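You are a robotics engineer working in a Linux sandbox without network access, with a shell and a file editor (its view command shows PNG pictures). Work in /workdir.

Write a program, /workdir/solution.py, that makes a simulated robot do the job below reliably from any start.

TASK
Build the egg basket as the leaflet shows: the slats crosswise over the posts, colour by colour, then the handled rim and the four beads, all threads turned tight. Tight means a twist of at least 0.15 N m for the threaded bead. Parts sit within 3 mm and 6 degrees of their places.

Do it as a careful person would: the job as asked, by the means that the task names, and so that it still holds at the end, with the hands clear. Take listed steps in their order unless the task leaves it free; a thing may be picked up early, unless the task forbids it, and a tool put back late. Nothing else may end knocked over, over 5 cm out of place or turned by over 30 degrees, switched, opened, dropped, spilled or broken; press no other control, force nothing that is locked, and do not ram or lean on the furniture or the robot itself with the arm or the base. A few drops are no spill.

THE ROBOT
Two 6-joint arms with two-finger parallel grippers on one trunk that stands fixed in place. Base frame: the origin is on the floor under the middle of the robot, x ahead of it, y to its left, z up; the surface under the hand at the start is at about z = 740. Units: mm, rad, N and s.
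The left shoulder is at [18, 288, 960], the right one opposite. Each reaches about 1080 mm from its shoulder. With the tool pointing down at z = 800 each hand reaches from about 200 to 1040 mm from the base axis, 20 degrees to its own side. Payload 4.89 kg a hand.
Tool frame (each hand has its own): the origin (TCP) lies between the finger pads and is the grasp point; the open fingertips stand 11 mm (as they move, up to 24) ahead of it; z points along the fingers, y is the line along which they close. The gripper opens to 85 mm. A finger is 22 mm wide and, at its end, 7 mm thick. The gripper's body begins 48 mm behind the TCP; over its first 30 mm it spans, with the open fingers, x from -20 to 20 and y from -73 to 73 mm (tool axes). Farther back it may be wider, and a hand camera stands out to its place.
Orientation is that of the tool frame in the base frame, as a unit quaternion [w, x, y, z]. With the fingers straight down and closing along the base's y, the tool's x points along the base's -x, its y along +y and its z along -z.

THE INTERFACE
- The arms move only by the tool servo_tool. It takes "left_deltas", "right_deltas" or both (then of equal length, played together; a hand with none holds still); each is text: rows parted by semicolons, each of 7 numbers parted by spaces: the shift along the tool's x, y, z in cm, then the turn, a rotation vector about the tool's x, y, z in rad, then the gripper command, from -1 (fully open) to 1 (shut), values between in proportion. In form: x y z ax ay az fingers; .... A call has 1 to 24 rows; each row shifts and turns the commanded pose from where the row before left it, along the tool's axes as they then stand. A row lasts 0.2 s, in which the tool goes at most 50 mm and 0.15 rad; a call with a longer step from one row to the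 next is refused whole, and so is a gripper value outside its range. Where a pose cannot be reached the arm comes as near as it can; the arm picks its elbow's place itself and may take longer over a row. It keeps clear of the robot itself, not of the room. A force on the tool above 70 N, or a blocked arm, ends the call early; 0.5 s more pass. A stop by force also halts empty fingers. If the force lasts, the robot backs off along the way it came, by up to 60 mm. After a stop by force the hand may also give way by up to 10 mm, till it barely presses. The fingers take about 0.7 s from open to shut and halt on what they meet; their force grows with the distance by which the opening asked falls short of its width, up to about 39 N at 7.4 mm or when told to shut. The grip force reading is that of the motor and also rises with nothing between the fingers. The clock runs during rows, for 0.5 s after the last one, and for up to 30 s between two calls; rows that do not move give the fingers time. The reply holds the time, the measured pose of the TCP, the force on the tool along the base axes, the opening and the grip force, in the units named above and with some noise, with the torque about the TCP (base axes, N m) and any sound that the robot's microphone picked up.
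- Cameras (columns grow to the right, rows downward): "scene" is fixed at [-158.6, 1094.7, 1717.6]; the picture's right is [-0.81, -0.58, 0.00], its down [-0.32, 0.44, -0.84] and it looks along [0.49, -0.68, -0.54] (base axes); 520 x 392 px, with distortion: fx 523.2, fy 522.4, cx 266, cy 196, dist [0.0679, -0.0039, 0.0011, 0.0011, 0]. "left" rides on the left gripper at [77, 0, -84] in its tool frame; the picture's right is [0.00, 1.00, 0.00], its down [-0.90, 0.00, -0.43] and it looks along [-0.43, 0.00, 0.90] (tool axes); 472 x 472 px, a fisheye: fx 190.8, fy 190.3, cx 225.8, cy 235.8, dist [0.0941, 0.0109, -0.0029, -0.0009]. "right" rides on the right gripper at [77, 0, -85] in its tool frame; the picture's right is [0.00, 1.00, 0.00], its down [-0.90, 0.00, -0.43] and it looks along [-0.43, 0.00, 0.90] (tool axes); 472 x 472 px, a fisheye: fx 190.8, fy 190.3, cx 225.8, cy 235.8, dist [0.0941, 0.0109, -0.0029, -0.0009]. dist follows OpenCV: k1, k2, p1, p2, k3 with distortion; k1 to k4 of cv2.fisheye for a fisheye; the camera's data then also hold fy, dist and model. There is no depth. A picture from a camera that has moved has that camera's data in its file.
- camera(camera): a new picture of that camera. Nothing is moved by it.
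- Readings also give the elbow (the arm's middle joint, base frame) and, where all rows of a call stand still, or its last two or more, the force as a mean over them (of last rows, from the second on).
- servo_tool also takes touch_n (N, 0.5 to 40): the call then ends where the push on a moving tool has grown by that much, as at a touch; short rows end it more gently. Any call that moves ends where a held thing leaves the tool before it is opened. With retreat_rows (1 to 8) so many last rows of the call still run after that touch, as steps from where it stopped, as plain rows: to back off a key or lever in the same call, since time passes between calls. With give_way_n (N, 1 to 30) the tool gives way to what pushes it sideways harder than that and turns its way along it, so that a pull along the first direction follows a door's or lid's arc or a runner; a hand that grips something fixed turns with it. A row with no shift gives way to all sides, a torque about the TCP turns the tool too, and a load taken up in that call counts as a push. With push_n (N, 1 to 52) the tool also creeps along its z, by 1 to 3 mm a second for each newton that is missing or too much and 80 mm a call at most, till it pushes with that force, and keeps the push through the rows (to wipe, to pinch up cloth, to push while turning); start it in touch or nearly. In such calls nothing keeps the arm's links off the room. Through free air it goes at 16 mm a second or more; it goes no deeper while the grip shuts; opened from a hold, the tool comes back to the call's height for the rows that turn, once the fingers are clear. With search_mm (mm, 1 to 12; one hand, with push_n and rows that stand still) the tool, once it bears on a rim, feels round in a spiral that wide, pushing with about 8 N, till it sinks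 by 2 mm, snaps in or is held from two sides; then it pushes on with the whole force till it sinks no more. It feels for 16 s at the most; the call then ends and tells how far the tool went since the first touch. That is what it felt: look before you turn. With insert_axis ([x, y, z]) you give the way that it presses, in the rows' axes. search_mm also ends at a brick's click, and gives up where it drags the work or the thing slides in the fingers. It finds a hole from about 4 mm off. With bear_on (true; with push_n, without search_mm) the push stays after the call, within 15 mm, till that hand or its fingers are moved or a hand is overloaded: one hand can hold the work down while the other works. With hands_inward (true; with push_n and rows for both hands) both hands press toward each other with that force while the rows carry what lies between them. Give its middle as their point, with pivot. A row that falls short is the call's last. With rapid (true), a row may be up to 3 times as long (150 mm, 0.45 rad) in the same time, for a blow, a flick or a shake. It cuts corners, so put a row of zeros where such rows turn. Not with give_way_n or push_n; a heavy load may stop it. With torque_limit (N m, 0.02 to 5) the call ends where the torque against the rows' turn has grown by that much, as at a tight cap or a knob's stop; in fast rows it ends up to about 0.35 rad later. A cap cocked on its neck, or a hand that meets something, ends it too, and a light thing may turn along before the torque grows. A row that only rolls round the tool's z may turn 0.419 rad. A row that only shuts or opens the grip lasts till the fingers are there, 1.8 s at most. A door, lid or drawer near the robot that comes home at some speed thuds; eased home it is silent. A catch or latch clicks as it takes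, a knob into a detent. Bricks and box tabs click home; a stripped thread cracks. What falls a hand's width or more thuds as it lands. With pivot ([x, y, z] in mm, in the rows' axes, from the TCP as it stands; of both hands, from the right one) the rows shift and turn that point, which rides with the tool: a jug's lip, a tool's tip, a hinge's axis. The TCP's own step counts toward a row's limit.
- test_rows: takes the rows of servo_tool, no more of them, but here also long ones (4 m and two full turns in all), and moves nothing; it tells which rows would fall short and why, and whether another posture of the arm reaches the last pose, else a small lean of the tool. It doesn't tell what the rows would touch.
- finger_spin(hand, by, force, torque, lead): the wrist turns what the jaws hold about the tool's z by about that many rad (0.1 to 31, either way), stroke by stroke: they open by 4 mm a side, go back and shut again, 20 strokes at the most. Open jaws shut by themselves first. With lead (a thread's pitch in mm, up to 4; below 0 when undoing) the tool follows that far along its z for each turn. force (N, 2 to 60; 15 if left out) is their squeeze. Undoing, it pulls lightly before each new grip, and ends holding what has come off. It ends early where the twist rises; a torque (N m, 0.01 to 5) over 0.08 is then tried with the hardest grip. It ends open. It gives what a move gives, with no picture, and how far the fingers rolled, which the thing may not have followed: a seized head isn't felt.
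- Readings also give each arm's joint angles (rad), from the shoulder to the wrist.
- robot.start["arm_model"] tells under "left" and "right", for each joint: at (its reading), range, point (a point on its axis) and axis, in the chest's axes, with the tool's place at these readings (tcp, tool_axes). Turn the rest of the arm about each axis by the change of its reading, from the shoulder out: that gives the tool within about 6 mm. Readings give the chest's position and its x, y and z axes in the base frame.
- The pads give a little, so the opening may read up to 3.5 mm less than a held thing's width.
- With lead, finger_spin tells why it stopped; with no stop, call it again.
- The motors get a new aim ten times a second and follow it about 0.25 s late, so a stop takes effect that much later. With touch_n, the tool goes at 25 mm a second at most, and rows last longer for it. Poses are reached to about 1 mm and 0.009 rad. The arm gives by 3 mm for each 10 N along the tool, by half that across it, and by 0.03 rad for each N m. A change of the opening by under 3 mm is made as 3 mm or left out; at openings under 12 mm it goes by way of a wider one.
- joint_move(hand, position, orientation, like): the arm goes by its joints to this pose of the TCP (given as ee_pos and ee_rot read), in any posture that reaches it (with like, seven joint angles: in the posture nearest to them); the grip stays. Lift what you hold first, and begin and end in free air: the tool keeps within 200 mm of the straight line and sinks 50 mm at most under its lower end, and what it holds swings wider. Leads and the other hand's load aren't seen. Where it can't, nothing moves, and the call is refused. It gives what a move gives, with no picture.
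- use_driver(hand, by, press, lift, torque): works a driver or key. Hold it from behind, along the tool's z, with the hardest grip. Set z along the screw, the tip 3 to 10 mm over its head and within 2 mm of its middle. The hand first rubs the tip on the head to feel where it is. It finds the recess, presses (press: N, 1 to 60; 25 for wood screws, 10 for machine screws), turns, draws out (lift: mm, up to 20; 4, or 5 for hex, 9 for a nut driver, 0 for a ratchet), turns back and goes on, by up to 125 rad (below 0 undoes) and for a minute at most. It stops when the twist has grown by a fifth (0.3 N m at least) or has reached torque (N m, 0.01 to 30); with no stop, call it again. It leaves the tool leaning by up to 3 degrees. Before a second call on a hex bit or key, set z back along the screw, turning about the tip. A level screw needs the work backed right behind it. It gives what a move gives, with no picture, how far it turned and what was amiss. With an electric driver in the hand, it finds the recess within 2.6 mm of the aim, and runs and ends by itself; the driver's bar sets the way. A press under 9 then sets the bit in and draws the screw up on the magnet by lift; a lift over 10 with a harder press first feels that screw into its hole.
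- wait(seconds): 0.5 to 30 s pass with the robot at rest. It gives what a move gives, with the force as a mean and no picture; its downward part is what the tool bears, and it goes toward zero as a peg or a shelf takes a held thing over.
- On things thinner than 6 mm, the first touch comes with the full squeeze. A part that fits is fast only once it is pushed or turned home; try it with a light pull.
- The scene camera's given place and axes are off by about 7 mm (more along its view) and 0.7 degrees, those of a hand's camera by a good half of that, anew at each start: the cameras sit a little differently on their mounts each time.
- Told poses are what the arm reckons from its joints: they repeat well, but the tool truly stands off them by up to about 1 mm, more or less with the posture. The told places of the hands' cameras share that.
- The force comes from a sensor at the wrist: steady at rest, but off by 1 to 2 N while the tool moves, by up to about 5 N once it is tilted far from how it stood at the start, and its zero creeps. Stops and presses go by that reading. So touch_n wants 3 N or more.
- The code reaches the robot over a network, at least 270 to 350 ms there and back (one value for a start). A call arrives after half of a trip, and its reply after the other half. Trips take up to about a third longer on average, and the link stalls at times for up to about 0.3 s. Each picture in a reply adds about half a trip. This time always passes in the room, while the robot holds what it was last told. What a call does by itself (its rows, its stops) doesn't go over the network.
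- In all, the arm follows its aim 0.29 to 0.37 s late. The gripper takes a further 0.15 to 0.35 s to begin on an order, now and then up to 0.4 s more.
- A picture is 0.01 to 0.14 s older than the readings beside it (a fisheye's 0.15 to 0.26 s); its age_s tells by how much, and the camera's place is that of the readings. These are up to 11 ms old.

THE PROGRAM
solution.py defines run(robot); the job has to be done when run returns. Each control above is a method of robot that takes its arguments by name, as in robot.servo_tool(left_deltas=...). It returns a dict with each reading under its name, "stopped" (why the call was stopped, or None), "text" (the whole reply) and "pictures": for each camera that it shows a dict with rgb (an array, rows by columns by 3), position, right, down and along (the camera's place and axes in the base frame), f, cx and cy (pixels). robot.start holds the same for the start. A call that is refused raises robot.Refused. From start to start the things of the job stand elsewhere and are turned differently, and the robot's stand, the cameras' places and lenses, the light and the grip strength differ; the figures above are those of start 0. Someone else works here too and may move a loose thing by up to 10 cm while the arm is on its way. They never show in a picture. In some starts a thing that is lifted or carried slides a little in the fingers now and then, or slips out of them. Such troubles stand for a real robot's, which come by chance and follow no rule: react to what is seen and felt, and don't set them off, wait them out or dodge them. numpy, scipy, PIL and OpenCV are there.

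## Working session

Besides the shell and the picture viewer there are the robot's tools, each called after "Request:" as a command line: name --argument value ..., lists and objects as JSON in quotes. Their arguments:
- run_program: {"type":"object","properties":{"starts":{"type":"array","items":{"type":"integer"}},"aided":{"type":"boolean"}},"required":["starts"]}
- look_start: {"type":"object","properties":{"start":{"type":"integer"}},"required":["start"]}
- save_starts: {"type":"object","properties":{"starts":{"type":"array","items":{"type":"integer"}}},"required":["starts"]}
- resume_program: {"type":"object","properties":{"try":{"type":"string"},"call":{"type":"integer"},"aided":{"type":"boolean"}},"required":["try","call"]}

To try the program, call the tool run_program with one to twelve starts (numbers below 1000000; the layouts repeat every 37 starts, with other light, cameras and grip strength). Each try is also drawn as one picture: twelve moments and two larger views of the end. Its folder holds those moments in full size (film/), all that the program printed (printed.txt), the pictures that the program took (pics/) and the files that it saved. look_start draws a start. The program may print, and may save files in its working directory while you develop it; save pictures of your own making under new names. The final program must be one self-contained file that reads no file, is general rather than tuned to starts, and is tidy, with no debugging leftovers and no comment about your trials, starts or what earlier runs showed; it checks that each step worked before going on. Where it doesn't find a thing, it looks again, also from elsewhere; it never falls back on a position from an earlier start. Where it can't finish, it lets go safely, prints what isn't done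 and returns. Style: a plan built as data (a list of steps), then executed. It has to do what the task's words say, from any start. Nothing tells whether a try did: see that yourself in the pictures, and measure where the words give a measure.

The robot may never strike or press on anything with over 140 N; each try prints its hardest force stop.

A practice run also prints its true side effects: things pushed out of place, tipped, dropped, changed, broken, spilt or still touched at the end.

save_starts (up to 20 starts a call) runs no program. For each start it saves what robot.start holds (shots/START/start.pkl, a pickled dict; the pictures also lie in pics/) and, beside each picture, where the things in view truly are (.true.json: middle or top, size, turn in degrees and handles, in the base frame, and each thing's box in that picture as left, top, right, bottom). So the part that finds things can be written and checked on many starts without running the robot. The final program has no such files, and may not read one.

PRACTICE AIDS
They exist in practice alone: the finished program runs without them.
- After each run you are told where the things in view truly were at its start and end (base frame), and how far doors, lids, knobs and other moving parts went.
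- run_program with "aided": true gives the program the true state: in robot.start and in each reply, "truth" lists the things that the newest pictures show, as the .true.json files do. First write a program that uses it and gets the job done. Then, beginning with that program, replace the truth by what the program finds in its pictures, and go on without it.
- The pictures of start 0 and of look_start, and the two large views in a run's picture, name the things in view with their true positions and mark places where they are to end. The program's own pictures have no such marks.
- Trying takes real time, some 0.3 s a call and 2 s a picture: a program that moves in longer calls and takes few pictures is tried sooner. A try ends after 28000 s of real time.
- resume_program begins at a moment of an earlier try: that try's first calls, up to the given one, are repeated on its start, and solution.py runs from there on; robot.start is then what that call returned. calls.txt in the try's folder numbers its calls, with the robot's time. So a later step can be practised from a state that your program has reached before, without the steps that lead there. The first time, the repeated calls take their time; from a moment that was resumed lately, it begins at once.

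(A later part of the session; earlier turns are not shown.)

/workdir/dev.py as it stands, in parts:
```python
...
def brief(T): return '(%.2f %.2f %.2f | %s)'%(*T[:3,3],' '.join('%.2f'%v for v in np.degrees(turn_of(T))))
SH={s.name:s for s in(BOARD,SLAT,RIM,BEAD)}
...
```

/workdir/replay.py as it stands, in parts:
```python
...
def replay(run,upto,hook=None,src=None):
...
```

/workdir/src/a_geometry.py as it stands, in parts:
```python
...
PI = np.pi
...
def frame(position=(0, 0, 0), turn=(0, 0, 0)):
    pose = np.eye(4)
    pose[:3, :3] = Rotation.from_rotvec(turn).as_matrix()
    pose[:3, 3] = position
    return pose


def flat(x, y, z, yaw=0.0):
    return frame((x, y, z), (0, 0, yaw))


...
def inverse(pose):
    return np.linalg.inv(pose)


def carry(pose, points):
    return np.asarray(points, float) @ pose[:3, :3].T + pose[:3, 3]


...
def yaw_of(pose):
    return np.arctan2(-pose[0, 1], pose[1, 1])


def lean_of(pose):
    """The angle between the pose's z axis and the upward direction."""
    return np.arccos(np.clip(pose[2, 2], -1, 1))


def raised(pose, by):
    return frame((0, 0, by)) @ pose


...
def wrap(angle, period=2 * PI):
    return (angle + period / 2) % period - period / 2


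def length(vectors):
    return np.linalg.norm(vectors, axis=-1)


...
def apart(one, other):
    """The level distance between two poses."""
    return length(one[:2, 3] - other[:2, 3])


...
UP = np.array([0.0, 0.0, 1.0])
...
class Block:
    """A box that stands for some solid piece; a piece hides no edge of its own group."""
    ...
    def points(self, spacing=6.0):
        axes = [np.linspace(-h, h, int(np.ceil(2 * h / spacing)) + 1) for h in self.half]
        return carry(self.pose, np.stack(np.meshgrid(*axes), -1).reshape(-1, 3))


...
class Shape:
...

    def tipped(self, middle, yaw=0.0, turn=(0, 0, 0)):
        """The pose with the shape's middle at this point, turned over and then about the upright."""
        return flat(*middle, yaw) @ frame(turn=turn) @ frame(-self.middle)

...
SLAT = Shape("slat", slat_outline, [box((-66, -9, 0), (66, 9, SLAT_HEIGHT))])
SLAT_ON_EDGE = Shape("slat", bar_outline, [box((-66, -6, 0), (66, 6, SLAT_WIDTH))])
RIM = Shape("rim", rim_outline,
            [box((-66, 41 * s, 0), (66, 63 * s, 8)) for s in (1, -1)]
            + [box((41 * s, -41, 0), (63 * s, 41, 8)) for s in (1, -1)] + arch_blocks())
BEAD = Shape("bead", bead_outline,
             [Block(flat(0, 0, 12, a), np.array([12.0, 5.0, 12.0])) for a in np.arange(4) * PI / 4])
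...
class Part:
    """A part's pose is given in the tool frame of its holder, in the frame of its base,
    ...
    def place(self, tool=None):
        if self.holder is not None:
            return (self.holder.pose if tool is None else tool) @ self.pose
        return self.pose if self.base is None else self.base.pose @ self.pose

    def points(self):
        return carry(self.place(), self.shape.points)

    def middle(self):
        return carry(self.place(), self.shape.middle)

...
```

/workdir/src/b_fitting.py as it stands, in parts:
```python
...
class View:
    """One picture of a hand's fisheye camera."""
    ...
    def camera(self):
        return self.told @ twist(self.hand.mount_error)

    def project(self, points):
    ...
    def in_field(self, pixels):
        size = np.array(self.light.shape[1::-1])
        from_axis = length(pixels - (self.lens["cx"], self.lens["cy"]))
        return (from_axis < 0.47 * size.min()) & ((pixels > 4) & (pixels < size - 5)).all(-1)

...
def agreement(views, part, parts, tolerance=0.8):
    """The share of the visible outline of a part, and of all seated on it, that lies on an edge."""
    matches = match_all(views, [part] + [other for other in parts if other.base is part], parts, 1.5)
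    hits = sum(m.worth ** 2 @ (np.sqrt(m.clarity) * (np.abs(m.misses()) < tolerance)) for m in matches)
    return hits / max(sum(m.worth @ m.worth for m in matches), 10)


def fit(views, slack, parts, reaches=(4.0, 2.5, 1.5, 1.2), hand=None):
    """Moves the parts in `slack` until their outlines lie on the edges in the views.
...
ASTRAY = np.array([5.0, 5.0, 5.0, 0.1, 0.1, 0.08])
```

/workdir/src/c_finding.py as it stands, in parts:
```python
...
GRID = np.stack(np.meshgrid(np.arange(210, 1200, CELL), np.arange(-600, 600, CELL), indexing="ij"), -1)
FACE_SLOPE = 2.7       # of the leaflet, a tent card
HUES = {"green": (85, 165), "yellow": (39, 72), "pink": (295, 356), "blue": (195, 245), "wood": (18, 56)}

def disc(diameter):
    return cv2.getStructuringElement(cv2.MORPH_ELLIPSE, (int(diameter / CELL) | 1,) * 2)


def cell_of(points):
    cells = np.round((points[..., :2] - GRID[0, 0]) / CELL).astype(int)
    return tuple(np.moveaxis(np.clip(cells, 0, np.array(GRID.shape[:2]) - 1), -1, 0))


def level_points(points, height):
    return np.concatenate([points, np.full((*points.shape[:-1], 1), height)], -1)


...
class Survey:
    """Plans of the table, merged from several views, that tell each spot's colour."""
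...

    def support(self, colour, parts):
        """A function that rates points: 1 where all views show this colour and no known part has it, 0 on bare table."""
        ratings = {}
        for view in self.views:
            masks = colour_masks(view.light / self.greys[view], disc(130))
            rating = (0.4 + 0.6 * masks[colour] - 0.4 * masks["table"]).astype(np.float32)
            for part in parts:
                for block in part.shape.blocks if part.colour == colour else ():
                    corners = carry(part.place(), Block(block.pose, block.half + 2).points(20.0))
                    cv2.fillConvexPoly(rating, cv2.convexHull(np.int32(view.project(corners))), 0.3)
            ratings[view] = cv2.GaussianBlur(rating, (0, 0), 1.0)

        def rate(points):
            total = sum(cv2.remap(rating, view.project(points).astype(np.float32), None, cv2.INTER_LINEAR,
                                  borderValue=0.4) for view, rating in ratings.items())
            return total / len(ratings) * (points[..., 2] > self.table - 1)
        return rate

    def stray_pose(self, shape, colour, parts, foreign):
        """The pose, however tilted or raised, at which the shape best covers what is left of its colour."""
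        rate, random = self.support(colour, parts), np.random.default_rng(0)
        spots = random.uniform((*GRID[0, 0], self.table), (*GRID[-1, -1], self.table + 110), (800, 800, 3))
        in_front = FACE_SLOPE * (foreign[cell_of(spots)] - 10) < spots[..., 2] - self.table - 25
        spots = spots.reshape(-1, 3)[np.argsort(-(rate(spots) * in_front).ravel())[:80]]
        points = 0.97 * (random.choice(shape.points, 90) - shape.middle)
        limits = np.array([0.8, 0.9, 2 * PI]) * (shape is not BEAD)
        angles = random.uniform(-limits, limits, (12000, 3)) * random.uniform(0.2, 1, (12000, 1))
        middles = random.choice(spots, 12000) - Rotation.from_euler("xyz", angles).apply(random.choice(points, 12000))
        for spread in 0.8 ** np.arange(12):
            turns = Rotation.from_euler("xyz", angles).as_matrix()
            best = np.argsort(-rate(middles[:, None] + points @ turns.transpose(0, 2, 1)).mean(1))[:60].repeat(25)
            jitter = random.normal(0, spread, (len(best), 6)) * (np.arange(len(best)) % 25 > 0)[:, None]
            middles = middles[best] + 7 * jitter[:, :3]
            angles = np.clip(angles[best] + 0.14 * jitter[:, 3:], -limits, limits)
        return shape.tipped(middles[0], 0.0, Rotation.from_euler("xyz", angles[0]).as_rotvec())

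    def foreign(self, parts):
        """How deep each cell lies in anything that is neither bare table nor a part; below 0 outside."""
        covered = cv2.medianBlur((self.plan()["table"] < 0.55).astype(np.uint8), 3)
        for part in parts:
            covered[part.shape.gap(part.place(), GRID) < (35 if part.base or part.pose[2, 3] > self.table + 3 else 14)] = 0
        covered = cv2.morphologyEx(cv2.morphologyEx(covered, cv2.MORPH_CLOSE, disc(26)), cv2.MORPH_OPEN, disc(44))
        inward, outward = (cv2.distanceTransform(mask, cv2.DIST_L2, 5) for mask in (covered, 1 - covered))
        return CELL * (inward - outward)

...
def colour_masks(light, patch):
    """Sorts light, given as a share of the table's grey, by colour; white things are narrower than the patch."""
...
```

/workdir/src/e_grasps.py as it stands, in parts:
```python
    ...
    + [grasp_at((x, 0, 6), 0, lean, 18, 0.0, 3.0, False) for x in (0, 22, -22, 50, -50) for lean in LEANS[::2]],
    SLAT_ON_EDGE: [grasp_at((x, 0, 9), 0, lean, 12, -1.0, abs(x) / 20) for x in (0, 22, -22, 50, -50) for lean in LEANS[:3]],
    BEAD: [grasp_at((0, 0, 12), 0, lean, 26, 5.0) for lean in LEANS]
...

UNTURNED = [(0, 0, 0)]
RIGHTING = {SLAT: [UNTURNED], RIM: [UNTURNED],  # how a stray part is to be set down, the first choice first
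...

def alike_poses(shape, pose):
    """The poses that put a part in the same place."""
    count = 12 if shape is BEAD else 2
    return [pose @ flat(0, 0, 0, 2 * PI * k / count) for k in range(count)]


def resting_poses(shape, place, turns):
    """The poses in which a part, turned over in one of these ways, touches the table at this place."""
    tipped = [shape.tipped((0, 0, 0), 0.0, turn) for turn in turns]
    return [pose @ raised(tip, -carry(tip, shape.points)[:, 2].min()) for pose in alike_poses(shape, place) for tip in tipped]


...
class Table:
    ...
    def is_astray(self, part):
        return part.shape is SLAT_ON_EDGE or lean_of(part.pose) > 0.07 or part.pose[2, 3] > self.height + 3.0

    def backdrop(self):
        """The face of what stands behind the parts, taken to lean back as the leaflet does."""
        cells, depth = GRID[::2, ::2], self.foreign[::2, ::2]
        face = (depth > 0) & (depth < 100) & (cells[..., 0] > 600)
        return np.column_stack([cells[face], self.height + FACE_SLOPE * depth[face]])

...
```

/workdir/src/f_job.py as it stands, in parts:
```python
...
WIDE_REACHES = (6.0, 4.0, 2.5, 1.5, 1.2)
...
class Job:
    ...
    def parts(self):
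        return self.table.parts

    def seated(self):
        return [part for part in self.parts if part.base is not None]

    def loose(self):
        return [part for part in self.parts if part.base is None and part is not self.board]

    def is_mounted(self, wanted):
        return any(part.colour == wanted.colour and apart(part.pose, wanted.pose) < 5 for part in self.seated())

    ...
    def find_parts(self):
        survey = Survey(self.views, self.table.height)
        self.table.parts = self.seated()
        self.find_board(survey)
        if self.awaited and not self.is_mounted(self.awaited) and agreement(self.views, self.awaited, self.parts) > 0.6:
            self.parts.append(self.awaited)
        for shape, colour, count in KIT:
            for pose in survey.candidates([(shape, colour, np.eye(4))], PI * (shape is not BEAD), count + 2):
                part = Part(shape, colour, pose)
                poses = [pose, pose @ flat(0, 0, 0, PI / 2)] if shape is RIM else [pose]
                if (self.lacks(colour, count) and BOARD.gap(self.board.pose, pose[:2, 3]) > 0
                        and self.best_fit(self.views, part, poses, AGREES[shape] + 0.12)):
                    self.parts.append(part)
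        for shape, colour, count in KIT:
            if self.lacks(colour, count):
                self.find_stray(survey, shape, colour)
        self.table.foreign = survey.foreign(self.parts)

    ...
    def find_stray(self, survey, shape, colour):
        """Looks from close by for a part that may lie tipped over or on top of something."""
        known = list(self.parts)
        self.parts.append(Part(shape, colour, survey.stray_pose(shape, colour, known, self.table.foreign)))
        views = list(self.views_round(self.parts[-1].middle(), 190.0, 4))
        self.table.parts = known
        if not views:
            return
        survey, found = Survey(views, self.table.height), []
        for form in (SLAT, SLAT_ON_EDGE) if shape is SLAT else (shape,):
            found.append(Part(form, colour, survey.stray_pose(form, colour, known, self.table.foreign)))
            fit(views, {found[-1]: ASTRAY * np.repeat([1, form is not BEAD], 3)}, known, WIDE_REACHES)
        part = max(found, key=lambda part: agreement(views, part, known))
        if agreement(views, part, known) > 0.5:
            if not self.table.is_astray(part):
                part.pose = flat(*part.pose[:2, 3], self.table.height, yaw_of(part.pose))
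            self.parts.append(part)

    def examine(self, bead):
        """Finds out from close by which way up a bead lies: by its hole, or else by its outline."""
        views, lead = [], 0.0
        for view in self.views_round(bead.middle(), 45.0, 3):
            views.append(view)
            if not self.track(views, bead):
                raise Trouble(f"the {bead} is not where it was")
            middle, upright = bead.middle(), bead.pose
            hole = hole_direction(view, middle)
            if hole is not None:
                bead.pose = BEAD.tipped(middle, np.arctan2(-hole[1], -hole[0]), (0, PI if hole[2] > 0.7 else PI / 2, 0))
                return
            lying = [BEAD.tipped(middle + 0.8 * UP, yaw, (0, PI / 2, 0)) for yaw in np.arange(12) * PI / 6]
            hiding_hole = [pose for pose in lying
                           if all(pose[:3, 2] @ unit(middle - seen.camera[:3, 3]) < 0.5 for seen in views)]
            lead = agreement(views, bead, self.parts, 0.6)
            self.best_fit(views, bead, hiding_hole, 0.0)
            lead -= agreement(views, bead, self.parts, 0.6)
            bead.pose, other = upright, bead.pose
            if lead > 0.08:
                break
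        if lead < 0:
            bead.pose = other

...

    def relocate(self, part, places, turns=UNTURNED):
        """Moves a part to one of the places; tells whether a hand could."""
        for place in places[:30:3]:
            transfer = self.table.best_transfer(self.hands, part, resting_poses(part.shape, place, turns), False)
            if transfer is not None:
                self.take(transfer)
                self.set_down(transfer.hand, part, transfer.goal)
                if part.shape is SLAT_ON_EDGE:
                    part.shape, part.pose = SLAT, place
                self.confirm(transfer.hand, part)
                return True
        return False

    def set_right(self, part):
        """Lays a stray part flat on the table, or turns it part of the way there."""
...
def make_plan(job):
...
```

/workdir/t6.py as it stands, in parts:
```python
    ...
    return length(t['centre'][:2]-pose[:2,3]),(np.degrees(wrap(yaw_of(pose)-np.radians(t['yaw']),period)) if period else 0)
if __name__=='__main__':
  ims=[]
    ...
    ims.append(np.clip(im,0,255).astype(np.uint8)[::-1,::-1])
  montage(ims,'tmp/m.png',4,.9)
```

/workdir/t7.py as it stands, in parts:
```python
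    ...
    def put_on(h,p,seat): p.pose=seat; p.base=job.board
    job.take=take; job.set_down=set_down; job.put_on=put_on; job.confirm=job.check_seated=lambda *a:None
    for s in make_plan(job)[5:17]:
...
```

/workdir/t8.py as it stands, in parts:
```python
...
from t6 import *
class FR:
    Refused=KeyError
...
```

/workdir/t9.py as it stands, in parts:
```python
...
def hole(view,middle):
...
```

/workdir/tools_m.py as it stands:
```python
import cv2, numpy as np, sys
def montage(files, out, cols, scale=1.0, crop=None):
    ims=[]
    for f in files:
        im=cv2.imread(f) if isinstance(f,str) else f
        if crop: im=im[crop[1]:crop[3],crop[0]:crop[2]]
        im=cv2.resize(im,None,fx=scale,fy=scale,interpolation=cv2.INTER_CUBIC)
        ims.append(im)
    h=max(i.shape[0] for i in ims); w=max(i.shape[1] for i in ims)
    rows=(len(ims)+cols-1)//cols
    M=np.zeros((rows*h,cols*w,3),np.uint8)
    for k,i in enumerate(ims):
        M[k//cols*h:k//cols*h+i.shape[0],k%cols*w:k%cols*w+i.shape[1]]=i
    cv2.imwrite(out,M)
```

```bash
cd /workdir; sed -i 's/job.confirm=job.check_seated=/job.examine=job.confirm=job.check_seated=/' t7.py; (python3 t7.py > tmp/t7.txt 2>&1 &) ; python3 t8.py 013_start0 013_start1 013_start5 013_start6 013_start7 013_start8 013_start9 013_start11 2>&1 | tail -12; sleep 20; cat tmp/t7.txt | cut -c1-250
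```

```text
013_start0 12 w0.75 g0.93 g0.88 y0.95 y0.89 p0.89 p0.99 w0.91 b0.92 b0.85 b0.83 b0.89 5s
013_start1 12 w0.84 g0.95 g0.92 y0.98 y0.99 p1.00 p0.98 w0.97 b0.94 b0.92 b0.92 b0.92 5s
013_start5 12 w0.86 g0.92 g0.96 y1.00 y1.00 p0.98 p1.00 w0.95 b0.93 b0.94 b0.93 b0.93 5s
013_start6 12 w0.91 g0.91 g0.98 y1.00 y0.99 p1.00 p1.00 w0.97 b0.92 b0.86 b0.93 b0.89 5s
013_start7 12 w0.86 g0.97 g0.92 y0.96 y1.00 p0.99 p0.98 w0.97 b0.93 b0.94 b0.90 b0.93 5s
013_start8 12 w0.88 g0.99 g0.96 y0.99 y0.99 p0.99 p0.99 w0.96 b0.93 b0.94 b0.92 b0.92 5s
013_start9 12 w0.89 g0.93 g0.98 y1.00 y0.99 p0.98 p1.00 w0.98 b0.92 b0.91 b0.93 b0.93 5s
013_start11 12 w0.70 g0.91 g0.89 y0.99 y0.96 p0.99 p0.96 w0.91 b0.91 b0.84 b0.83 b0.77 4s
/workdir/t7.py:7: RuntimeWarning: invalid value encountered in arccos
  return '%s c%.1f ln%.0f w%d r%.1f>%.1f sp%.0f'%(t.hand.name[0],t.cost,np.degrees(np.arccos(-tool[2,2])),t.grasp.width,t.hand.roll(tool),t.hand.roll(e),t.hand.spare_reach(tool))
0 4s wo:l c1.6 ln0 w8 r-0.0>-0.4 sp240 ->(585 0 -0 gap 44)
1 4s wo:r c1.6 ln0 w8 r0.3>-1.2 sp189 ->(540 -60 180 gap 40)
2 4s wo:l c2.2 lnnan w8 r1.2>1.4 sp84 ->(480 -45 180 gap 43) | bl:r c0.8 ln23 w26 r0.2>0.3 sp67 ->(825 -135 24 gap 264)
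3 4s wo:r c1.7 ln0 w8 r-1.1>0.3 sp213 ->(510 15 -0 gap 42) | wh:l c1.9 ln23 w22 r0.2>0.2 sp98 ->(825 135 91 gap 150)
4 4s wo:l c1.6 ln0 w8 r0.2>-0.4 sp191 ->(585 0 -0 gap 75) | wh:l c0.1 ln23 w16 r0.1>0.1 sp59 ->(870 300 6 gap 198) | bl:r c0.4 ln11 w26 r0.4>-0.2 sp57 ->(810 -90 6 gap 130) | bl:r c0.7 ln23 w26 r0.2>0.2 sp62 ->(825 -135 19 gap 115) | bl:r c-0.0 ln11 
5 4s wo:l c1.9 ln0 w8 r1.0>1.3 sp94 ->(510 15 180 gap 43) | wh:l c1.3 ln23 w22 r-0.3>-0.3 sp122 ->(855 240 76 gap 221) | bl:r c0.3 ln11 w26 r-0.0>-0.0 sp60 ->(810 -90 12 gap 222)
6 4s wo:l c1.9 ln0 w8 r1.2>-0.4 sp314 ->(525 15 -0 gap 43)
7 4s wo:l c1.8 ln0 w8 r0.7>-0.3 sp108 ->(540 -75 -0 gap 40)
8 4s wo:l c1.8 ln0 w8 r-0.3>1.2 sp152 ->(570 15 180 gap 43) | bl:r c0.8 ln11 w26 r0.2>0.2 sp35 ->(810 -90 27 gap 161)
9 4s wo:l c1.7 ln0 w8 r-0.1>1.2 sp230 ->(555 15 180 gap 43)
10 4s wo:l c1.8 ln0 w8 r1.2>-0.3 sp286 ->(615 15 10 gap 27) | pi:l c2.0 ln23 w18 r0.3>0.2 sp389 ->(630 165 -2 gap 57)
11 4s wo:r c1.0 ln0 w8 r0.8>0.4 sp128 ->(570 0 -0 gap 41) | wh:l c0.0 ln11 w16 r0.2>0.2 sp43 ->(855 225 5 gap 149) | bl:l c0.9 ln11 w26 r-0.2>-0.2 sp34 ->(795 60 -28 gap 143)
```

```bash
cd /workdir; grep -n -E "STEP|TROUBLE|find_parts|left the tool" runs/013_start5/diag.txt | cut -c1-190 | tail -32; grep -n -E "TROUBLE|find_parts|left the tool" runs/013_start8/diag.txt | cut -c1-190 | tail -12;  grep -n -E "TROUBLE|find_parts|left the tool" runs/013_start11/diag.txt | cut -c1-190
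```

```text
1:[0 0] STEP look over the table
3:[14 26] STEP feel the table's height
6:[19 49] STEP check the left camera
8:[29 69] STEP check the right camera
10:[40 94] STEP find the parts
11:[40 94]   find_parts wo(884 58) gr(726 -311) gr(684 89) ye(656 -123) ye(654 288) pi(783 234) pi(767 -225) wh(958 235) bl(756 -136) bl(835 -98) bl(906 -74) bl(906 -178) ag 0.86 0.92 0.96 1
12:[40 94] STEP set the floor board in place
20:[54 137] STEP lay the first green slat
29:[70 176]   stop row 3 (right hand): the held thing left the tool
30:[70 176] TROUBLE in put_on : the right arm did not get through: stopped in row 3 (right hand): the held thing left the tool; the commanded pose is now the measured one
33:[88 210]   find_parts wo(526 14) gr(684 90) ye(654 288) ye(656 -123) pi(783 234) pi(767 -225) wh(958 235) bl(756 -136) bl(835 -98) bl(906 -74) bl(905 -177) ag 0.76 0.94 1.00 0.99 0.98 0.9
36:[93 229] TROUBLE in take : the green slat is not where it was
38:[109 259]   find_parts wo(525 14) gr(734 50) ye(654 288) ye(656 -123) pi(783 234) pi(767 -225) wh(959 235) bl(757 -136) bl(835 -97) bl(906 -177) bl(906 -74) ag 0.76 0.97 0.98 1.00 0.98 0.
41:[117 287]   stop row 10 (left hand): the held thing left the tool
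43:[117 287] TROUBLE in take : the left arm did not get through: stopped in row 10 (left hand): the held thing left the tool; the commanded pose is now the measured one
46:[133 316]   find_parts wo(526 15) gr(734 50) ye(656 -123) ye(654 288) pi(783 234) pi(767 -224) wh(958 235) bl(756 -136) bl(835 -97) bl(906 -74) bl(905 -177) ag 0.74 0.98 1.00 1.00 0.98 0.
64:[176 406] TROUBLE in put_on : the green slat does not go over the posts
68:[197 449]   find_parts wo(526 15) gr(526 151) ye(656 -123) ye(654 288) pi(767 -225) pi(783 234) wh(958 235) bl(756 -136) bl(835 -97) bl(906 -177) bl(906 -74) ag 0.74 0.98 0.99 1.00 0.99 0
86:[240 537] TROUBLE in put_on : the green slat does not go over the posts
90:[261 580]   find_parts wo(525 16) gr(527 150) ye(654 288) ye(656 -123) pi(783 234) pi(767 -225) wh(958 235) bl(756 -137) bl(835 -98) bl(906 -178) bl(906 -75) ag 0.80 0.97 0.99 1.00 0.98 0
108:[304 669] TROUBLE in put_on : the green slat does not go over the posts
112:[325 713]   find_parts wo(525 18) gr(525 151) ye(656 -123) ye(654 288) pi(767 -225) pi(783 234) wh(958 235) bl(756 -136) bl(906 -177) bl(906 -74) bl(835 -97) ag 0.80 0.99 1.00 1.00 0.97 
130:[368 802] TROUBLE in put_on : the green slat does not go over the posts
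167:[357 820]   find_parts wo(570 12) bl(951 -62) ag 0.94 0.79
170:[361 835] TROUBLE in take : the blue bead is not where it was
172:[378 867]   find_parts wo(570 11) bl(951 -62) ag 0.94 0.88
175:[382 884] TROUBLE in take : the blue bead is not where it was
177:[399 918]   find_parts wo(571 11) bl(951 -62) ag 0.91 0.84
180:[405 938] TROUBLE in take : the fingers closed to 28.2 mm on the blue bead
182:[422 971]   find_parts wo(570 11) bl(952 -62) ag 0.94 0.81
185:[428 992] TROUBLE in take : the fingers closed to 28.2 mm on the blue bead
187:[445 1024]   find_parts wo(570 11) bl(953 -64) ag 0.93 0.85
190:[449 1040] TROUBLE in take : the blue bead is not where it was
192:[466 1072]   find_parts wo(570 11) bl(953 -64) ag 0.93 0.82
194:[468 1081] TROUBLE in take : the blue bead is not where it was
11:[40 88]   find_parts wo(814 -382) gr(691 -40) gr(746 -235) ye(677 227) ye(787 -114) pi(752 90) pi(786 -165) wh(956 204) bl(777 -34) bl(901 -71) bl(904 4) bl(876 -240) ag 0.70 0.91 0.89 0.
100:[185 411]   stop row 10 (left hand): the held thing left the tool
101:[185 411] TROUBLE in put_on : the left arm did not get through: stopped in row 10 (left hand): the held thing left the tool; the commanded pose is now the measured one
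104:[201 436]   find_parts wo(570 -0) wh(587 148) bl(776 -34) bl(875 -239) bl(901 -71) bl(904 4) ag 0.88 0.91 0.81 0.73 0.78 0.75
140:[263 579] TROUBLE in take : the blue bead is not where it was
142:[280 613]   find_parts wo(571 0) bl(905 4) bl(842 -25) ag 0.89 0.79 0.90
```

```bash
cd /workdir; cat > t10.py <<'E'
from dev import *
from replay import replay
class FR:
    Refused=KeyError
    def __init__(s,st): s.start=st
def adopt(run,call):
    ns,old=replay(run,call)
    job=Job(FR(old.robot.start)); job.table.height=old.table.height; job.table.foreign=old.table.foreign
    for h,o in zip(job.hands,old.hands): h.mount_error=o.mount_error
    job.views=[View(v.lens,job.hands[v.hand.name=='right']) for v in old.views]
    job.table.parts=[Part(SH[p.shape.name],p.colour,p.pose) for p in old.parts]; job.board=job.parts[old.parts.index(old.board)]
    for p,o in zip(job.parts,old.parts):
        if o.base: p.base=job.board
    return job
if __name__=='__main__':
  for run,call in(('013_start5',89),('013_start11',202),('013_start8',358)):
    job=adopt(run,call); S=Survey(job.views,job.table.height)
    steps=[s for s in make_plan(job) if s.action==job.mount]
    print(run,' '.join('%s%d:%.2f'%(s.arguments[1][0],job.is_mounted(w:=Part(*s.arguments[:2],raised(s.arguments[2],6*(s.arguments[0] is BEAD)),base=job.board)),agreement(job.views,next((p for p in job.seated() if p.colour==w.colour and apart(p.pose,w.pose)<5),w),job.parts)) for s in steps))
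    if run=='013_start5':
        t=time.time(); p=S.stray_pose(SLAT,'green',job.parts,job.table.foreign); print('seat',brief(inverse(job.board.pose)@p),time.time()-t)
    for q in [p for p in job.parts if p is not job.board][::2]:
        if run=='013_start5' and q.colour=='green': continue
        known=[p for p in job.parts if p is not q]
        w=Part(q.shape,q.colour,S.stray_pose(q.shape,q.colour,known,job.table.foreign)); a=inverse(q.place())@w.pose
        fit(job.views,{w:ASTRAY*np.repeat([1,q.shape is not BEAD],3)},known,WIDE_REACHES)
        f=lambda a: '%s tilt %.2f yaw %.2f'%(a[:3,3].round(1),lean_of(a),wrap(yaw_of(a),PI))
        print('  ',q,q.base is not None,f(a),'->',f(inverse(q.place())@w.pose),'%.2f'%agreement(job.views,w,known))
E
python3 t10.py
```

```text
lay the first green slat: the right arm did not get through: stopped in row 3 (right hand): the held thing left the tool; the commanded pose is now the measured one
013_start5 g0:0.84 g0:0.47 y0:0.26 y0:0.35 p0:0.42 p0:0.43 w0:0.38 b0:0.54 b0:0.36 b0:0.28 b0:0.39
seat (-1.94 47.47 13.48 | 1.04 62.71 166.94) 1.1217825412750244
   yellow slat False [-1.1 -2.2  2.1] tilt 0.30 yaw -0.00 -> [-0.   0.3 -0.2] tilt 0.03 yaw -0.00 0.99
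   pink slat False [-0.   4.7  4.3] tilt 0.63 yaw -0.00 -> [-3.1  6.1 10. ] tilt 0.80 yaw -0.01 0.81
   blue bead False [-0.6  0.7  0.5] tilt 0.00 yaw 0.00 -> [ 0.1  0.  -0.4] tilt 0.00 yaw 0.00 0.95
   blue bead False [0.2 1.  1.1] tilt 0.00 yaw 0.00 -> [ 0.2 -0.  -0.6] tilt 0.00 yaw 0.00 0.92
put on the handled rim: the left arm did not get through: stopped in row 10 (left hand): the held thing left the tool; the commanded pose is now the measured one
013_start11 g1:0.80 g1:0.69 y1:0.94 y1:0.99 p1:0.92 p1:0.93 w0:0.37 b0:0.36 b0:0.31 b0:0.37 b0:0.32
   green slat True [-4.4 33.8 26.6] tilt 0.61 yaw -0.75 -> [-2.4 33.9 27.4] tilt 0.58 yaw -0.83 0.43
   yellow slat True [-6.4 -5.   5.4] tilt 0.68 yaw -0.26 -> [-5.9 -4.8  6. ] tilt 0.61 yaw -0.14 0.55
   pink slat True [3.7 6.8 5.4] tilt 0.80 yaw -0.13 -> [-1.9  5.7  9.3] tilt 0.74 yaw -0.01 0.67
   white rim False [ 605.3 -302.    94.8] tilt 0.37 yaw 0.85 -> [ 614.6 -307.9   90.5] tilt 0.27 yaw 0.93 0.39
   blue bead False [ 1.   1.1 -1.3] tilt 0.00 yaw 0.00 -> [ 1.8  0.2 -3.3] tilt 0.00 yaw 0.00 0.88
   blue bead False [ 1.2  1.1 -0.8] tilt 0.00 yaw 0.00 -> [ 0.7  0.1 -2.4] tilt 0.00 yaw 0.00 0.87
lay the first yellow slat: the yellow slat is not where it was
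start the far left bead: the right arm did not get through: stopped in row 10 (right hand): the held thing left the tool; the commanded pose is now the measured one
start the far left bead: the blue bead has slid in the fingers
start the near right bead: the blue bead is not where it was
013_start8 g1:0.90 g1:0.87 y1:0.60 y1:0.31 p1:0.85 p1:0.90 w1:0.97 b1:0.91 b1:0.93 b1:0.93 b0:0.51
   green slat True [427.6 -73.   24.7] tilt 0.87 yaw -0.09 -> [425.  -67.5  18.9] tilt 0.76 yaw -0.14 0.41
   yellow slat True [-35.1 449.3  27. ] tilt 0.90 yaw 1.28 -> [-35.2 454.9  34.7] tilt 0.74 yaw 1.55 0.59
   pink slat True [171.2 564.2  -3. ] tilt 0.79 yaw -1.43 -> [ 1.663e+02  5.593e+02 -5.000e-01] tilt 0.81 yaw -1.36 0.49
   white rim True [435.9  60.2  -4.6] tilt 0.35 yaw 0.14 -> [446.9  64.4  -8.1] tilt 0.53 yaw 0.18 0.47
   blue bead True [-0.3  0.6 -5. ] tilt 0.00 yaw 1.38 -> [ 0.  -0.2 -0.5] tilt 0.00 yaw 1.38 0.92
   blue bead False [0.6 0.7 1.5] tilt 0.00 yaw -0.52 -> [-0.1  0.2  0.9] tilt 0.00 yaw -0.52 0.81
```

```bash
cd /workdir; cat > t11.py <<'E'
from t10 import *
job=adopt('013_start8',358); b=job.loose()[0]; T=job.table.height; print(brief(job.board.pose))
log=[]
def take(t):
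    s=t.start@t.grasp.tool; e=t.goal@t.grasp.tool
    log.append('%s %.1f>%.1f'%(t.hand.name[0],np.arccos(np.clip(-s[2,2],-1,1)),np.arccos(np.clip(-e[2,2],-1,1)))); t.part.pose=t.start
def set_down(h,p,g): p.pose=g; log[-1]+=' t%.0f'%np.degrees(lean_of(g))
job.take=take; job.set_down=set_down; job.confirm=lambda *a:None
for xy in((951,-62),(800,250),(570,110),(570,95),(660,0),(480,-200)):
    out=[]
    for yaw,tilt in[(y,PI/2) for y in np.arange(6)*PI/3+.2]+[(0,PI)]:
        b.pose=BEAD.tipped((*xy,T+12.5),yaw,(0,tilt,0)); log=[]; t0=time.time()
        try:
            for k in range(5):
                if not job.table.is_astray(b): break
                job.set_right(b)
        except Trouble as e: log.append('X')
        out.append(', '.join(log))
    print(xy,' | '.join(out),'%.0fs'%(time.time()-t0))
s=Part(SLAT_ON_EDGE,'green',None); job.parts.append(s)
for xy in((900,-62),(800,250),(570,110)):
    out=[]
    for yaw in(0,.8,1.6):
        s.shape=SLAT_ON_EDGE; s.pose=flat(*xy,T,yaw); log=[]
        try: job.set_right(s)
        except Trouble: log.append('X')
        out.append(', '.join(log))
    print('edge',xy,' | '.join(out))
E
python3 t11.py
```

```text
lay the first yellow slat: the yellow slat is not where it was
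start the far left bead: the right arm did not get through: stopped in row 10 (right hand): the held thing left the tool; the commanded pose is now the measured one
start the far left bead: the blue bead has slid in the fingers
start the near right bead: the blue bead is not where it was
(570.49 11.51 739.76 | 0.00 0.00 -1.72)
(951, -62) r 0.6>0.6 t90, r 1.0>0.6 t0 | r 0.6>0.6 t90, r 1.0>0.6 t0 | r 0.4>0.4 t0 | r 0.6>0.9 t0 | r 0.6>0.9 t0 | r 0.4>0.4 t0 | r 0.6>1.0 t90, r 0.6>0.9 t0 1s
(800, 250) l 0.6>0.6 t90, l 1.0>0.6 t0 | l 1.0>0.6 t0 | l 0.6>1.0 t0 | l 0.6>0.9 t0 | l 0.6>0.9 t0 | l 0.6>0.6 t90, l 1.0>0.6 t0 | l 0.6>1.0 t90, l 0.6>0.9 t0 0s
(570, 110) l 0.0>0.0 t0 | l 1.0>0.6 t0 | l 0.6>1.0 t0 | l 0.0>0.0 t0 | l 1.0>1.0 t90, l 0.6>0.9 t0 | l 0.6>0.6 t90, l 1.0>0.6 t0 | l 0.6>1.0 t90, l 0.6>0.9 t0 2s
(570, 95) l 0.4>0.4 t0 | l 1.0>0.6 t0 | l 0.4>0.4 t0 | l 0.4>0.4 t0 | l 1.0>1.0 t90, l 0.6>0.9 t0 | l 0.4>0.4 t0 | l 0.6>1.0 t90, l 0.6>0.9 t0 3s
(660, 0) r 0.9>0.9 t0 | r 0.9>0.9 t0 | r 0.9>1.0 t0 | l 0.9>0.9 t0 | l 0.9>0.9 t0 | l 0.9>0.9 t0 | l 0.9>0.6 t90, l 1.0>0.6 t0 3s
(480, -200) r 1.0>0.6 t0 | r 0.6>0.6 t90, r 1.0>0.6 t0 | r 0.6>1.0 t0 | r 0.6>0.9 t0 | r 0.6>0.9 t0 | r 1.0>0.6 t0 | r 0.9>0.6 t90, r 1.0>0.6 t0 1s
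edge (900, -62) X | X | X
edge (800, 250) X | X | X
edge (570, 110) X | X | X
```

```bash
cd /workdir; sed -i 's/lean, 12, -1.0, abs/lean, 12, -2.5, abs/; ' src/e_grasps.py; cat > t12.py <<'E'
from t10 import *
job=adopt('013_start11',202); S=Survey(job.views,job.table.height); ims=[]
for v in job.views[:3]:
    m=colour_masks(v.light/S.greys[v],disc(130)); r=(0.4+.6*m['white']-.4*m['table'])
    ims+=[np.asarray(v.lens['rgb'])[::-1,::-1,::-1].copy(),np.repeat((255*r).astype(np.uint8)[::-1,::-1,None],3,2)]
montage(ims[::2]+ims[1::2],'tmp/m.png',3,.8)
E
python3 t12.py >/dev/null
```

```text
(no output)
```

View /workdir/tmp/m.png

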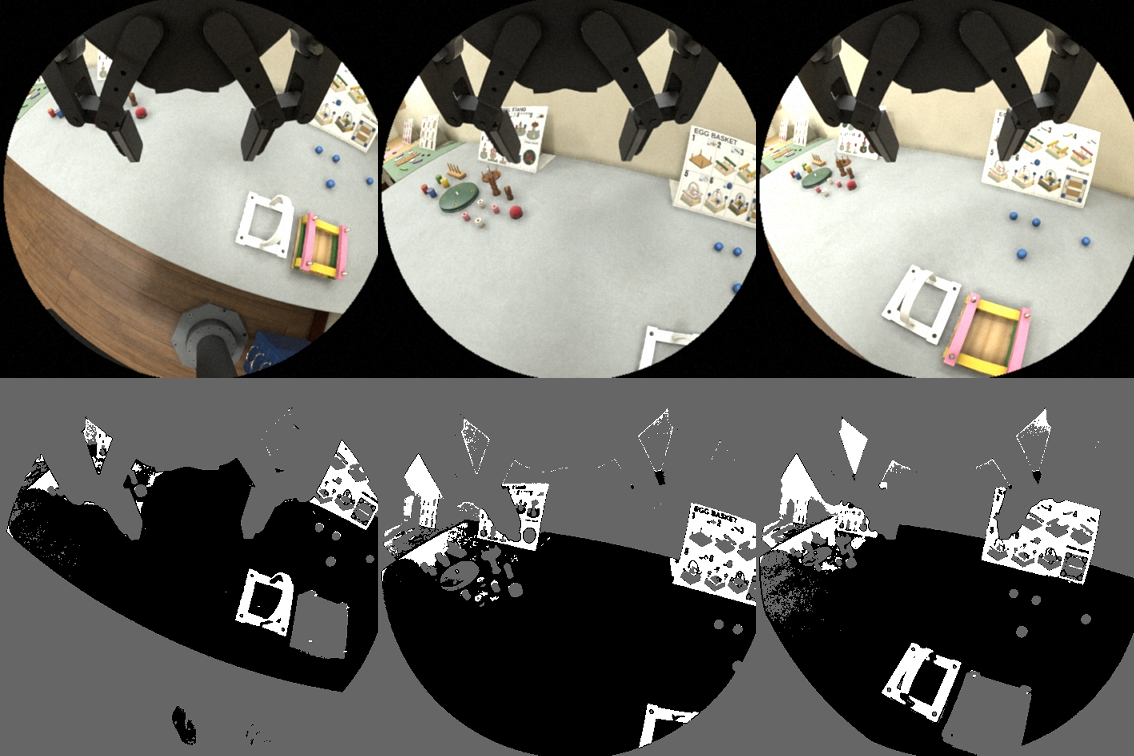

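```bash
cd /workdir; cat > ed.py <<'E'
def sub(s,a,b,n=1):
    assert s.count(a)>=1,a
    return s.replace(a,b) if n==0 else s.replace(a,b,n)
def between(s,a,b): return s[s.index(a):s.index(b,s.index(a))]
class F:
    def __init__(f,k):
        import glob; f.p=glob.glob(f'/workdir/src/{k}_*.py')[0] if len(k)==1 else k
    def __enter__(f): f.s=open(f.p).read(); return f
    def __exit__(f,t,*a):
        if t is None: open(f.p,'w').write(f.s)
    def sub(f,a,b,n=1): f.s=sub(f.s,a,b,n)
    def span(f,a,b,new): f.s=sub(f.s,between(f.s,a,b),new)
E
python3 - <<'E'
from ed import *
with F('c') as f:
    f.span('    def support','        def rate','''    def support(self, colour, parts, foreign):
        """A function that rates points: 1 where all views show this colour and nothing known has it, 0 on bare table."""
        ratings = {}
        for view in self.views:
            known = np.zeros(view.light.shape[:2], np.uint8)
            pixels = view.project(level_points(GRID[foreign > 6], self.table))
            known[tuple(np.int32(pixels[view.in_field(pixels)]).T[::-1])] = 1
            known = cv2.dilate(known, np.ones((5, 5)))
            for part in parts:
                for block in part.shape.blocks if part.colour == colour else ():
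                    corners = carry(part.place(), Block(block.pose, block.half + 2).points(20.0))
                    cv2.fillConvexPoly(known, cv2.convexHull(np.int32(view.project(corners))), 1)
            masks = colour_masks(view.light / self.greys[view], disc(130))
            rating = np.where(known, 0.3, 0.4 + 0.6 * masks[colour] - 0.4 * masks["table"])
            ratings[view] = cv2.GaussianBlur(rating.astype(np.float32), (0, 0), 1.0)

''')
    f.span('        rate, random = self.support','        points = 0.97','''        rate, random = self.support(colour, parts, foreign), np.random.default_rng(0)
        spots = random.uniform((300, -540, self.table), (1050, 540, self.table + 110), (800, 800, 3))
        spots = spots.reshape(-1, 3)[np.argsort(-(rate(spots) * (foreign[cell_of(spots)] < 15)).ravel())[:80]]
''')
    f.sub('FACE_SLOPE = 2.7       # of the leaflet, a tent card\n','')
with F('e') as f:
    f.sub('self.height + FACE_SLOPE * depth[face]','self.height + 2.7 * depth[face]')
with F('f') as f:
    f.sub('agreement(self.views, self.awaited, self.parts) > 0.6:','agreement(self.views, self.awaited, self.parts) > 0.7:')
    f.span('        survey, found = Survey','        part = max(found','''        rough = Survey(views, self.table.height).stray_pose(shape, colour, known, self.table.foreign)
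        found = [Part(shape, colour, rough)]
        if shape is SLAT:  # its colour alone does not tell how far it has rolled
            _, pitch, yaw = Rotation.from_matrix(rough[:3, :3]).as_euler("xyz")
            found = [Part(form, colour, form.tipped(found[0].middle(), yaw, (0, pitch, 0), roll))
                     for form, roll in product((SLAT, SLAT_ON_EDGE), (0.0, 0.5, -0.5))]
        for part in found:
            fit(views, {part: ASTRAY * np.repeat([1, shape is not BEAD], 3)}, known, WIDE_REACHES)
''')
    f.sub('form.tipped(found[0].middle(), yaw, (0, pitch, 0), roll)','form.tipped(found[0].middle(), yaw, pitch, roll)')
    f.sub('(0, PI if hole[2] > 0.7 else PI / 2, 0))','PI if hole[2] > 0.7 else PI / 2)')
    f.sub('yaw, (0, PI / 2, 0)) for','yaw, PI / 2) for')
with F('a') as f:
    f.span('    def tipped','    def gap','''    def tipped(self, middle, yaw=0.0, pitch=0.0, roll=0.0):
        """The pose with the shape's middle at this point, turned about x, then y, then the upright."""
        return flat(*middle, yaw) @ frame(turn=(0, pitch, 0)) @ frame(turn=(roll, 0, 0)) @ frame(-self.middle)

''')
with F('c') as f:
    f.sub('shape.tipped(middles[0], 0.0, Rotation.from_euler("xyz", angles[0]).as_rotvec())','shape.tipped(middles[0], *angles[0, ::-1])')
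with F('e') as f:
    f.span('UNTURNED = ','def alike_poses','''UPRIGHT = [(0, 0)]
RIGHTING = {SLAT: [UPRIGHT], RIM: [UPRIGHT],  # pitches and rolls at which to set a stray part down, the best first
            SLAT_ON_EDGE: [[(0, 0.85), (0, -0.85)]], BEAD: [UPRIGHT, [(PI / 2, 0), (-PI / 2, 0)]]}


''')
    f.sub('0.0, turn) for turn in turns','0.0, *turn) for turn in turns')
with F('f') as f: f.sub('turns=UNTURNED','turns=UPRIGHT')
E
sed -i 's/yaw,(0,tilt,0))/yaw,tilt)/' t11.py t9.py; python3 t10.py | grep -v "^[a-z]" ; python3 t11.py | grep edge
```

```text
013_start5 g0:0.84 g0:0.47 y0:0.26 y0:0.35 p0:0.42 p0:0.43 w0:0.38 b0:0.54 b0:0.36 b0:0.28 b0:0.39
   yellow slat False [-3.1 -3.6  4. ] tilt 0.62 yaw -0.00 -> [-0.1 -0.5 -0.6] tilt 0.04 yaw -0.00 0.99
   pink slat False [-0.3  5.2  4.3] tilt 0.65 yaw 0.01 -> [-3.1  6.1 10. ] tilt 0.80 yaw -0.01 0.81
   blue bead False [-0.3  0.7  0.6] tilt 0.00 yaw 0.00 -> [ 0.1  0.  -0.4] tilt 0.00 yaw 0.00 0.95
   blue bead False [0.5 0.9 0.8] tilt 0.00 yaw 0.00 -> [ 0.2 -0.  -0.6] tilt 0.00 yaw 0.00 0.92
013_start11 g1:0.80 g1:0.69 y1:0.94 y1:0.99 p1:0.92 p1:0.93 w0:0.37 b0:0.36 b0:0.31 b0:0.37 b0:0.32
   green slat True [-4.8 34.1 27. ] tilt 0.62 yaw -0.77 -> [-3.3 36.  29.1] tilt 0.60 yaw -0.85 0.36
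   yellow slat True [-9.8  1.4 -0.2] tilt 0.49 yaw 0.07 -> [-8.6  0.9  2.6] tilt 0.28 yaw -0.00 0.72
   pink slat True [-1.1 -3.2  2.2] tilt 0.46 yaw 0.01 -> [-0.5 -0.5 -0.6] tilt 0.04 yaw -0.00 0.97
   white rim False [ 475. -135.   92.] tilt 0.51 yaw -0.52 -> [ 472.2 -138.1   90.3] tilt 0.61 yaw -0.49 0.40
   blue bead False [ 1.1  0.8 -1.3] tilt 0.00 yaw 0.00 -> [ 1.8  0.2 -3.3] tilt 0.00 yaw 0.00 0.88
   blue bead False [ 1.5  1.2 -1.1] tilt 0.00 yaw 0.00 -> [ 0.7  0.1 -2.5] tilt 0.00 yaw 0.00 0.87
013_start8 g1:0.90 g1:0.87 y1:0.60 y1:0.31 p1:0.85 p1:0.90 w1:0.97 b1:0.91 b1:0.93 b1:0.93 b0:0.51
   green slat True [-8.  41.2 41.9] tilt 1.12 yaw 1.14 -> [-8.2 40.5 55.3] tilt 1.12 yaw 1.19 0.55
   yellow slat True [-243.2  594.4   39.5] tilt 0.67 yaw -1.28 -> [-250.5  586.6   35.7] tilt 0.52 yaw -1.13 0.48
   pink slat True [ -2.  -35.3  -1.9] tilt 0.83 yaw 1.22 -> [ -6.5 -41.9  -4.5] tilt 0.92 yaw 1.17 0.44
   white rim True [ 1.9  0.5 -7.6] tilt 0.31 yaw -1.57 -> [ 1.5 -0.9 -5.6] tilt 0.31 yaw 1.56 0.55
   blue bead True [-0.3  0.4 -4.7] tilt 0.00 yaw 1.38 -> [ 0.  -0.2 -0.5] tilt 0.00 yaw 1.38 0.92
   blue bead False [-1.   0.6 -1.3] tilt 0.00 yaw -0.52 -> [-0.2  0.2  0.9] tilt 0.00 yaw -0.52 0.81
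edge (900, -62) r 0.0>0.8 t49 | r 0.0>0.8 t49 | r 0.0>0.8 t49
edge (800, 250) l 0.0>0.8 t49 | l 0.0>0.8 t49 | l 0.0>0.8 t49
edge (570, 110) X | l 0.0>0.8 t49 | l 0.0>0.8 t49
```

```bash
cd /workdir; python3 - <<'E'
from ed import *
with F('c') as f:
    f.sub('(points[..., 2] > self.table - 1)','(points[..., 2] > self.table - 1) * (foreign[cell_of(points)] < 20)')
    f.span('        spots = spots.reshape','    def foreign','''        spots = spots.reshape(-1, 3)[np.argsort(-rate(spots).ravel())[:150]]
        centre = shape.points.mean(0)
        points = 0.97 * (random.choice(shape.points, 120) - centre)
        turns = Rotation.from_euler("zyx", random.normal(0, (PI, 0.3, 0.3), (16000, 3)))
        centres = random.choice(spots, len(turns)) - turns.apply(random.choice(points, len(turns)))
        kin = np.tile(np.arange(20), 100)[:, None]  # a kept pose, its quarter turn, and 18 poses near it
        for spread in 0.85 ** np.arange(16):
            axes = turns.as_matrix().transpose(0, 2, 1)
            score = rate(centres[:, None] + points @ axes).mean(1) * (axes[:, 2, 2] > 0.5)
            best = np.argsort(-score)[:100].repeat(20)
            shift, turn = random.normal(0, spread, (2, len(best), 3)) * (kin > 1)
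            centres = centres[best] + 6 * shift
            turns = Rotation.from_rotvec(0.12 * turn) * turns[best] * Rotation.from_rotvec((kin == 1) * PI / 2 * UP)
        return frame(centres[0], turns[0].as_rotvec() * (shape is not BEAD)) @ frame(-centre)

''')
E
cat > t12.py <<'E'
from t10 import *
for run,call in(('013_start11',202),('013_start8',358),('013_start5',89)):
    job=adopt(run,call); S=Survey(job.views,job.table.height)
    q=[p for p in job.parts if p.shape is RIM][0]; known=[p for p in job.parts if p is not q]
    rate=S.support('white',known,job.table.foreign); t=time.time()
    w=Part(RIM,'white',S.stray_pose(RIM,'white',known,job.table.foreign))
    print(run,brief(q.place()),'%.2f'%rate(q.points()[None]).mean(),brief(w.pose),'%.2f'%rate(w.points()[None]).mean(),'%.0fs'%(time.time()-t))
E
python3 t12.py | grep ^013
```

```text
013_start11 (586.54 148.05 739.36 | 0.00 0.00 0.78) 0.59 (1004.29 -17.83 881.63 | 25.02 30.99 113.03) 0.76 2s
013_start8 (570.49 11.51 784.76 | 0.00 0.00 -1.72) 0.55 (573.46 11.15 775.79 | -14.66 16.80 -88.49) 0.57 2s
013_start5 (958.26 234.91 739.56 | 0.00 0.00 75.92) 0.62 (958.33 233.88 745.42 | 0.97 -1.95 -107.15) 0.64 2s
```

```bash
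cd /workdir; python3 - <<'E'
from ed import *
with F('c') as f:
    f.span('            known = np.zeros','            for part in parts:\n                for block','''            known = np.ones(view.light.shape[:2], np.uint8)
            pixels = view.project(level_points(GRID[foreign < 6], self.table))
            known[tuple(np.int32(pixels[view.in_field(pixels)]).T[::-1])] = 0
            known = cv2.erode(known, np.ones((5, 5)))
''')
    f.sub('''        centre = shape.points.mean(0)
        points = 0.97 * (random.choice(shape.points, 120) - centre)
''','''        points = shape.points[(shape.points[:, 2] == 8) | (shape is not RIM)]  # shaded white looks like the table
        centre = points.mean(0)
        points = 0.97 * (random.choice(points, 120) - centre)
''')
    f.sub('''        kin = np.tile(np.arange(20), 100)[:, None]  # a kept pose, its quarter turn, and 18 poses near it
''','')
    f.sub('* (kin > 1)','* (np.arange(len(best)) % 20 > 0)[:, None]')
    f.sub(' * Rotation.from_rotvec((kin == 1) * PI / 2 * UP)','')
with F('f') as f:
    f.sub('''        found = [Part(shape, colour, rough)]
''','''        found = [Part(shape, colour, rough @ flat(0, 0, 0, yaw)) for yaw in (0, PI / 2)]
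''')
E
python3 t12.py | grep ^013
```

```text
013_start11 (586.54 148.05 739.36 | 0.00 0.00 0.78) 0.52 (1010.86 -96.42 768.28 | -28.67 28.05 -85.64) 0.40 2s
013_start8 (570.49 11.51 784.76 | 0.00 0.00 -1.72) 0.53 (584.00 11.16 802.18 | -23.25 52.53 -39.46) 0.45 2s
013_start5 (958.26 234.91 739.56 | 0.00 0.00 75.92) 0.58 (963.28 236.85 739.32 | -0.91 -0.84 -12.76) 0.54 2s
```

```bash
cd /workdir; cat > t13.py <<'E'
from t10 import *
for run,call in(('013_start11',202),('013_start5',89)):
    job=adopt(run,call); S=Survey(job.views,job.table.height)
    q=[p for p in job.parts if p.shape is RIM][0]; known=[p for p in job.parts if p is not q]
    P=carry(q.place(),RIM.points[RIM.points[:,2]==8]); print(len(P),len(RIM.points))
    out=[]
    for v in job.views:
        S.views=[v]; out.append(S.support('white',known,job.table.foreign)(P[None]).mean())
    print('R',np.round(out,2))
E
python3 t13.py | grep -v "^[a-z]"
```

```text
396 1572
R [0.78 0.44 0.72 0.5  0.37 0.45]
396 1572
R [0.48 0.7  0.75 0.72 0.34 0.8 ]
```

```bash
cd /workdir; python3 - <<'E'
from ed import *
with F('c') as f:
    f.sub('GRID[foreign < 6]','GRID[foreign < -12]')
    f.sub('[:150]]','[:400]]')
    f.span('            total = sum(cv2.remap','        return rate','''            total, weights = 0.2, 0.5
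            for view, rating in ratings.items():
                pixels = view.project(points).astype(np.float32)
                weight = view.in_field(pixels) * (300 / length(points - view.camera[:3, 3])) ** 2
                total, weights = total + weight * cv2.remap(rating, pixels, None, cv2.INTER_LINEAR), weights + weight
            return total / weights * (points[..., 2] > self.table - 1) * (foreign[cell_of(points)] < 20)
''')
E
python3 t12.py | grep ^013;  python3 t10.py | grep  "^  " | grep -v True
```

```text
013_start11 (586.54 148.05 739.36 | 0.00 0.00 0.78) 0.65 (590.15 151.44 738.74 | -0.12 -2.61 3.03) 0.57 5s
013_start8 (570.49 11.51 784.76 | 0.00 0.00 -1.72) 0.64 (579.35 15.42 803.46 | -31.47 40.91 -10.67) 0.52 5s
013_start5 (958.26 234.91 739.56 | 0.00 0.00 75.92) 0.57 (955.96 238.67 741.06 | -0.40 2.39 76.78) 0.56 5s
   yellow slat False [ 0.5 -4.7  6.5] tilt 1.04 yaw -0.01 -> [ 0.7 -6.1 11.7] tilt 0.91 yaw 0.01 0.69
   pink slat False [-1.   6.   6.4] tilt 0.97 yaw 0.00 -> [-3.1  6.1 10.1] tilt 0.81 yaw -0.00 0.82
   blue bead False [-0.1  0.5  0.5] tilt 0.00 yaw 0.00 -> [ 0.1  0.  -0.4] tilt 0.00 yaw 0.00 0.95
   blue bead False [0.3 1.2 0.5] tilt 0.00 yaw 0.00 -> [ 0.2 -0.  -0.6] tilt 0.00 yaw 0.00 0.92
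   white rim False [ 3.7  3.3 -0.6] tilt 0.05 yaw 0.04 -> [-0.1  0.1  0.4] tilt 0.01 yaw 0.00 0.91
   blue bead False [-0.1  0.9  0.4] tilt 0.00 yaw 0.00 -> [ 1.8  0.2 -3.3] tilt 0.00 yaw 0.00 0.88
   blue bead False [0.1 0.8 0.1] tilt 0.00 yaw 0.00 -> [ 0.7  0.1 -2.4] tilt 0.00 yaw 0.00 0.88
   blue bead False [-0.8  1.3  1.2] tilt 0.00 yaw -0.52 -> [-0.1  0.2  0.9] tilt 0.00 yaw -0.52 0.80
```

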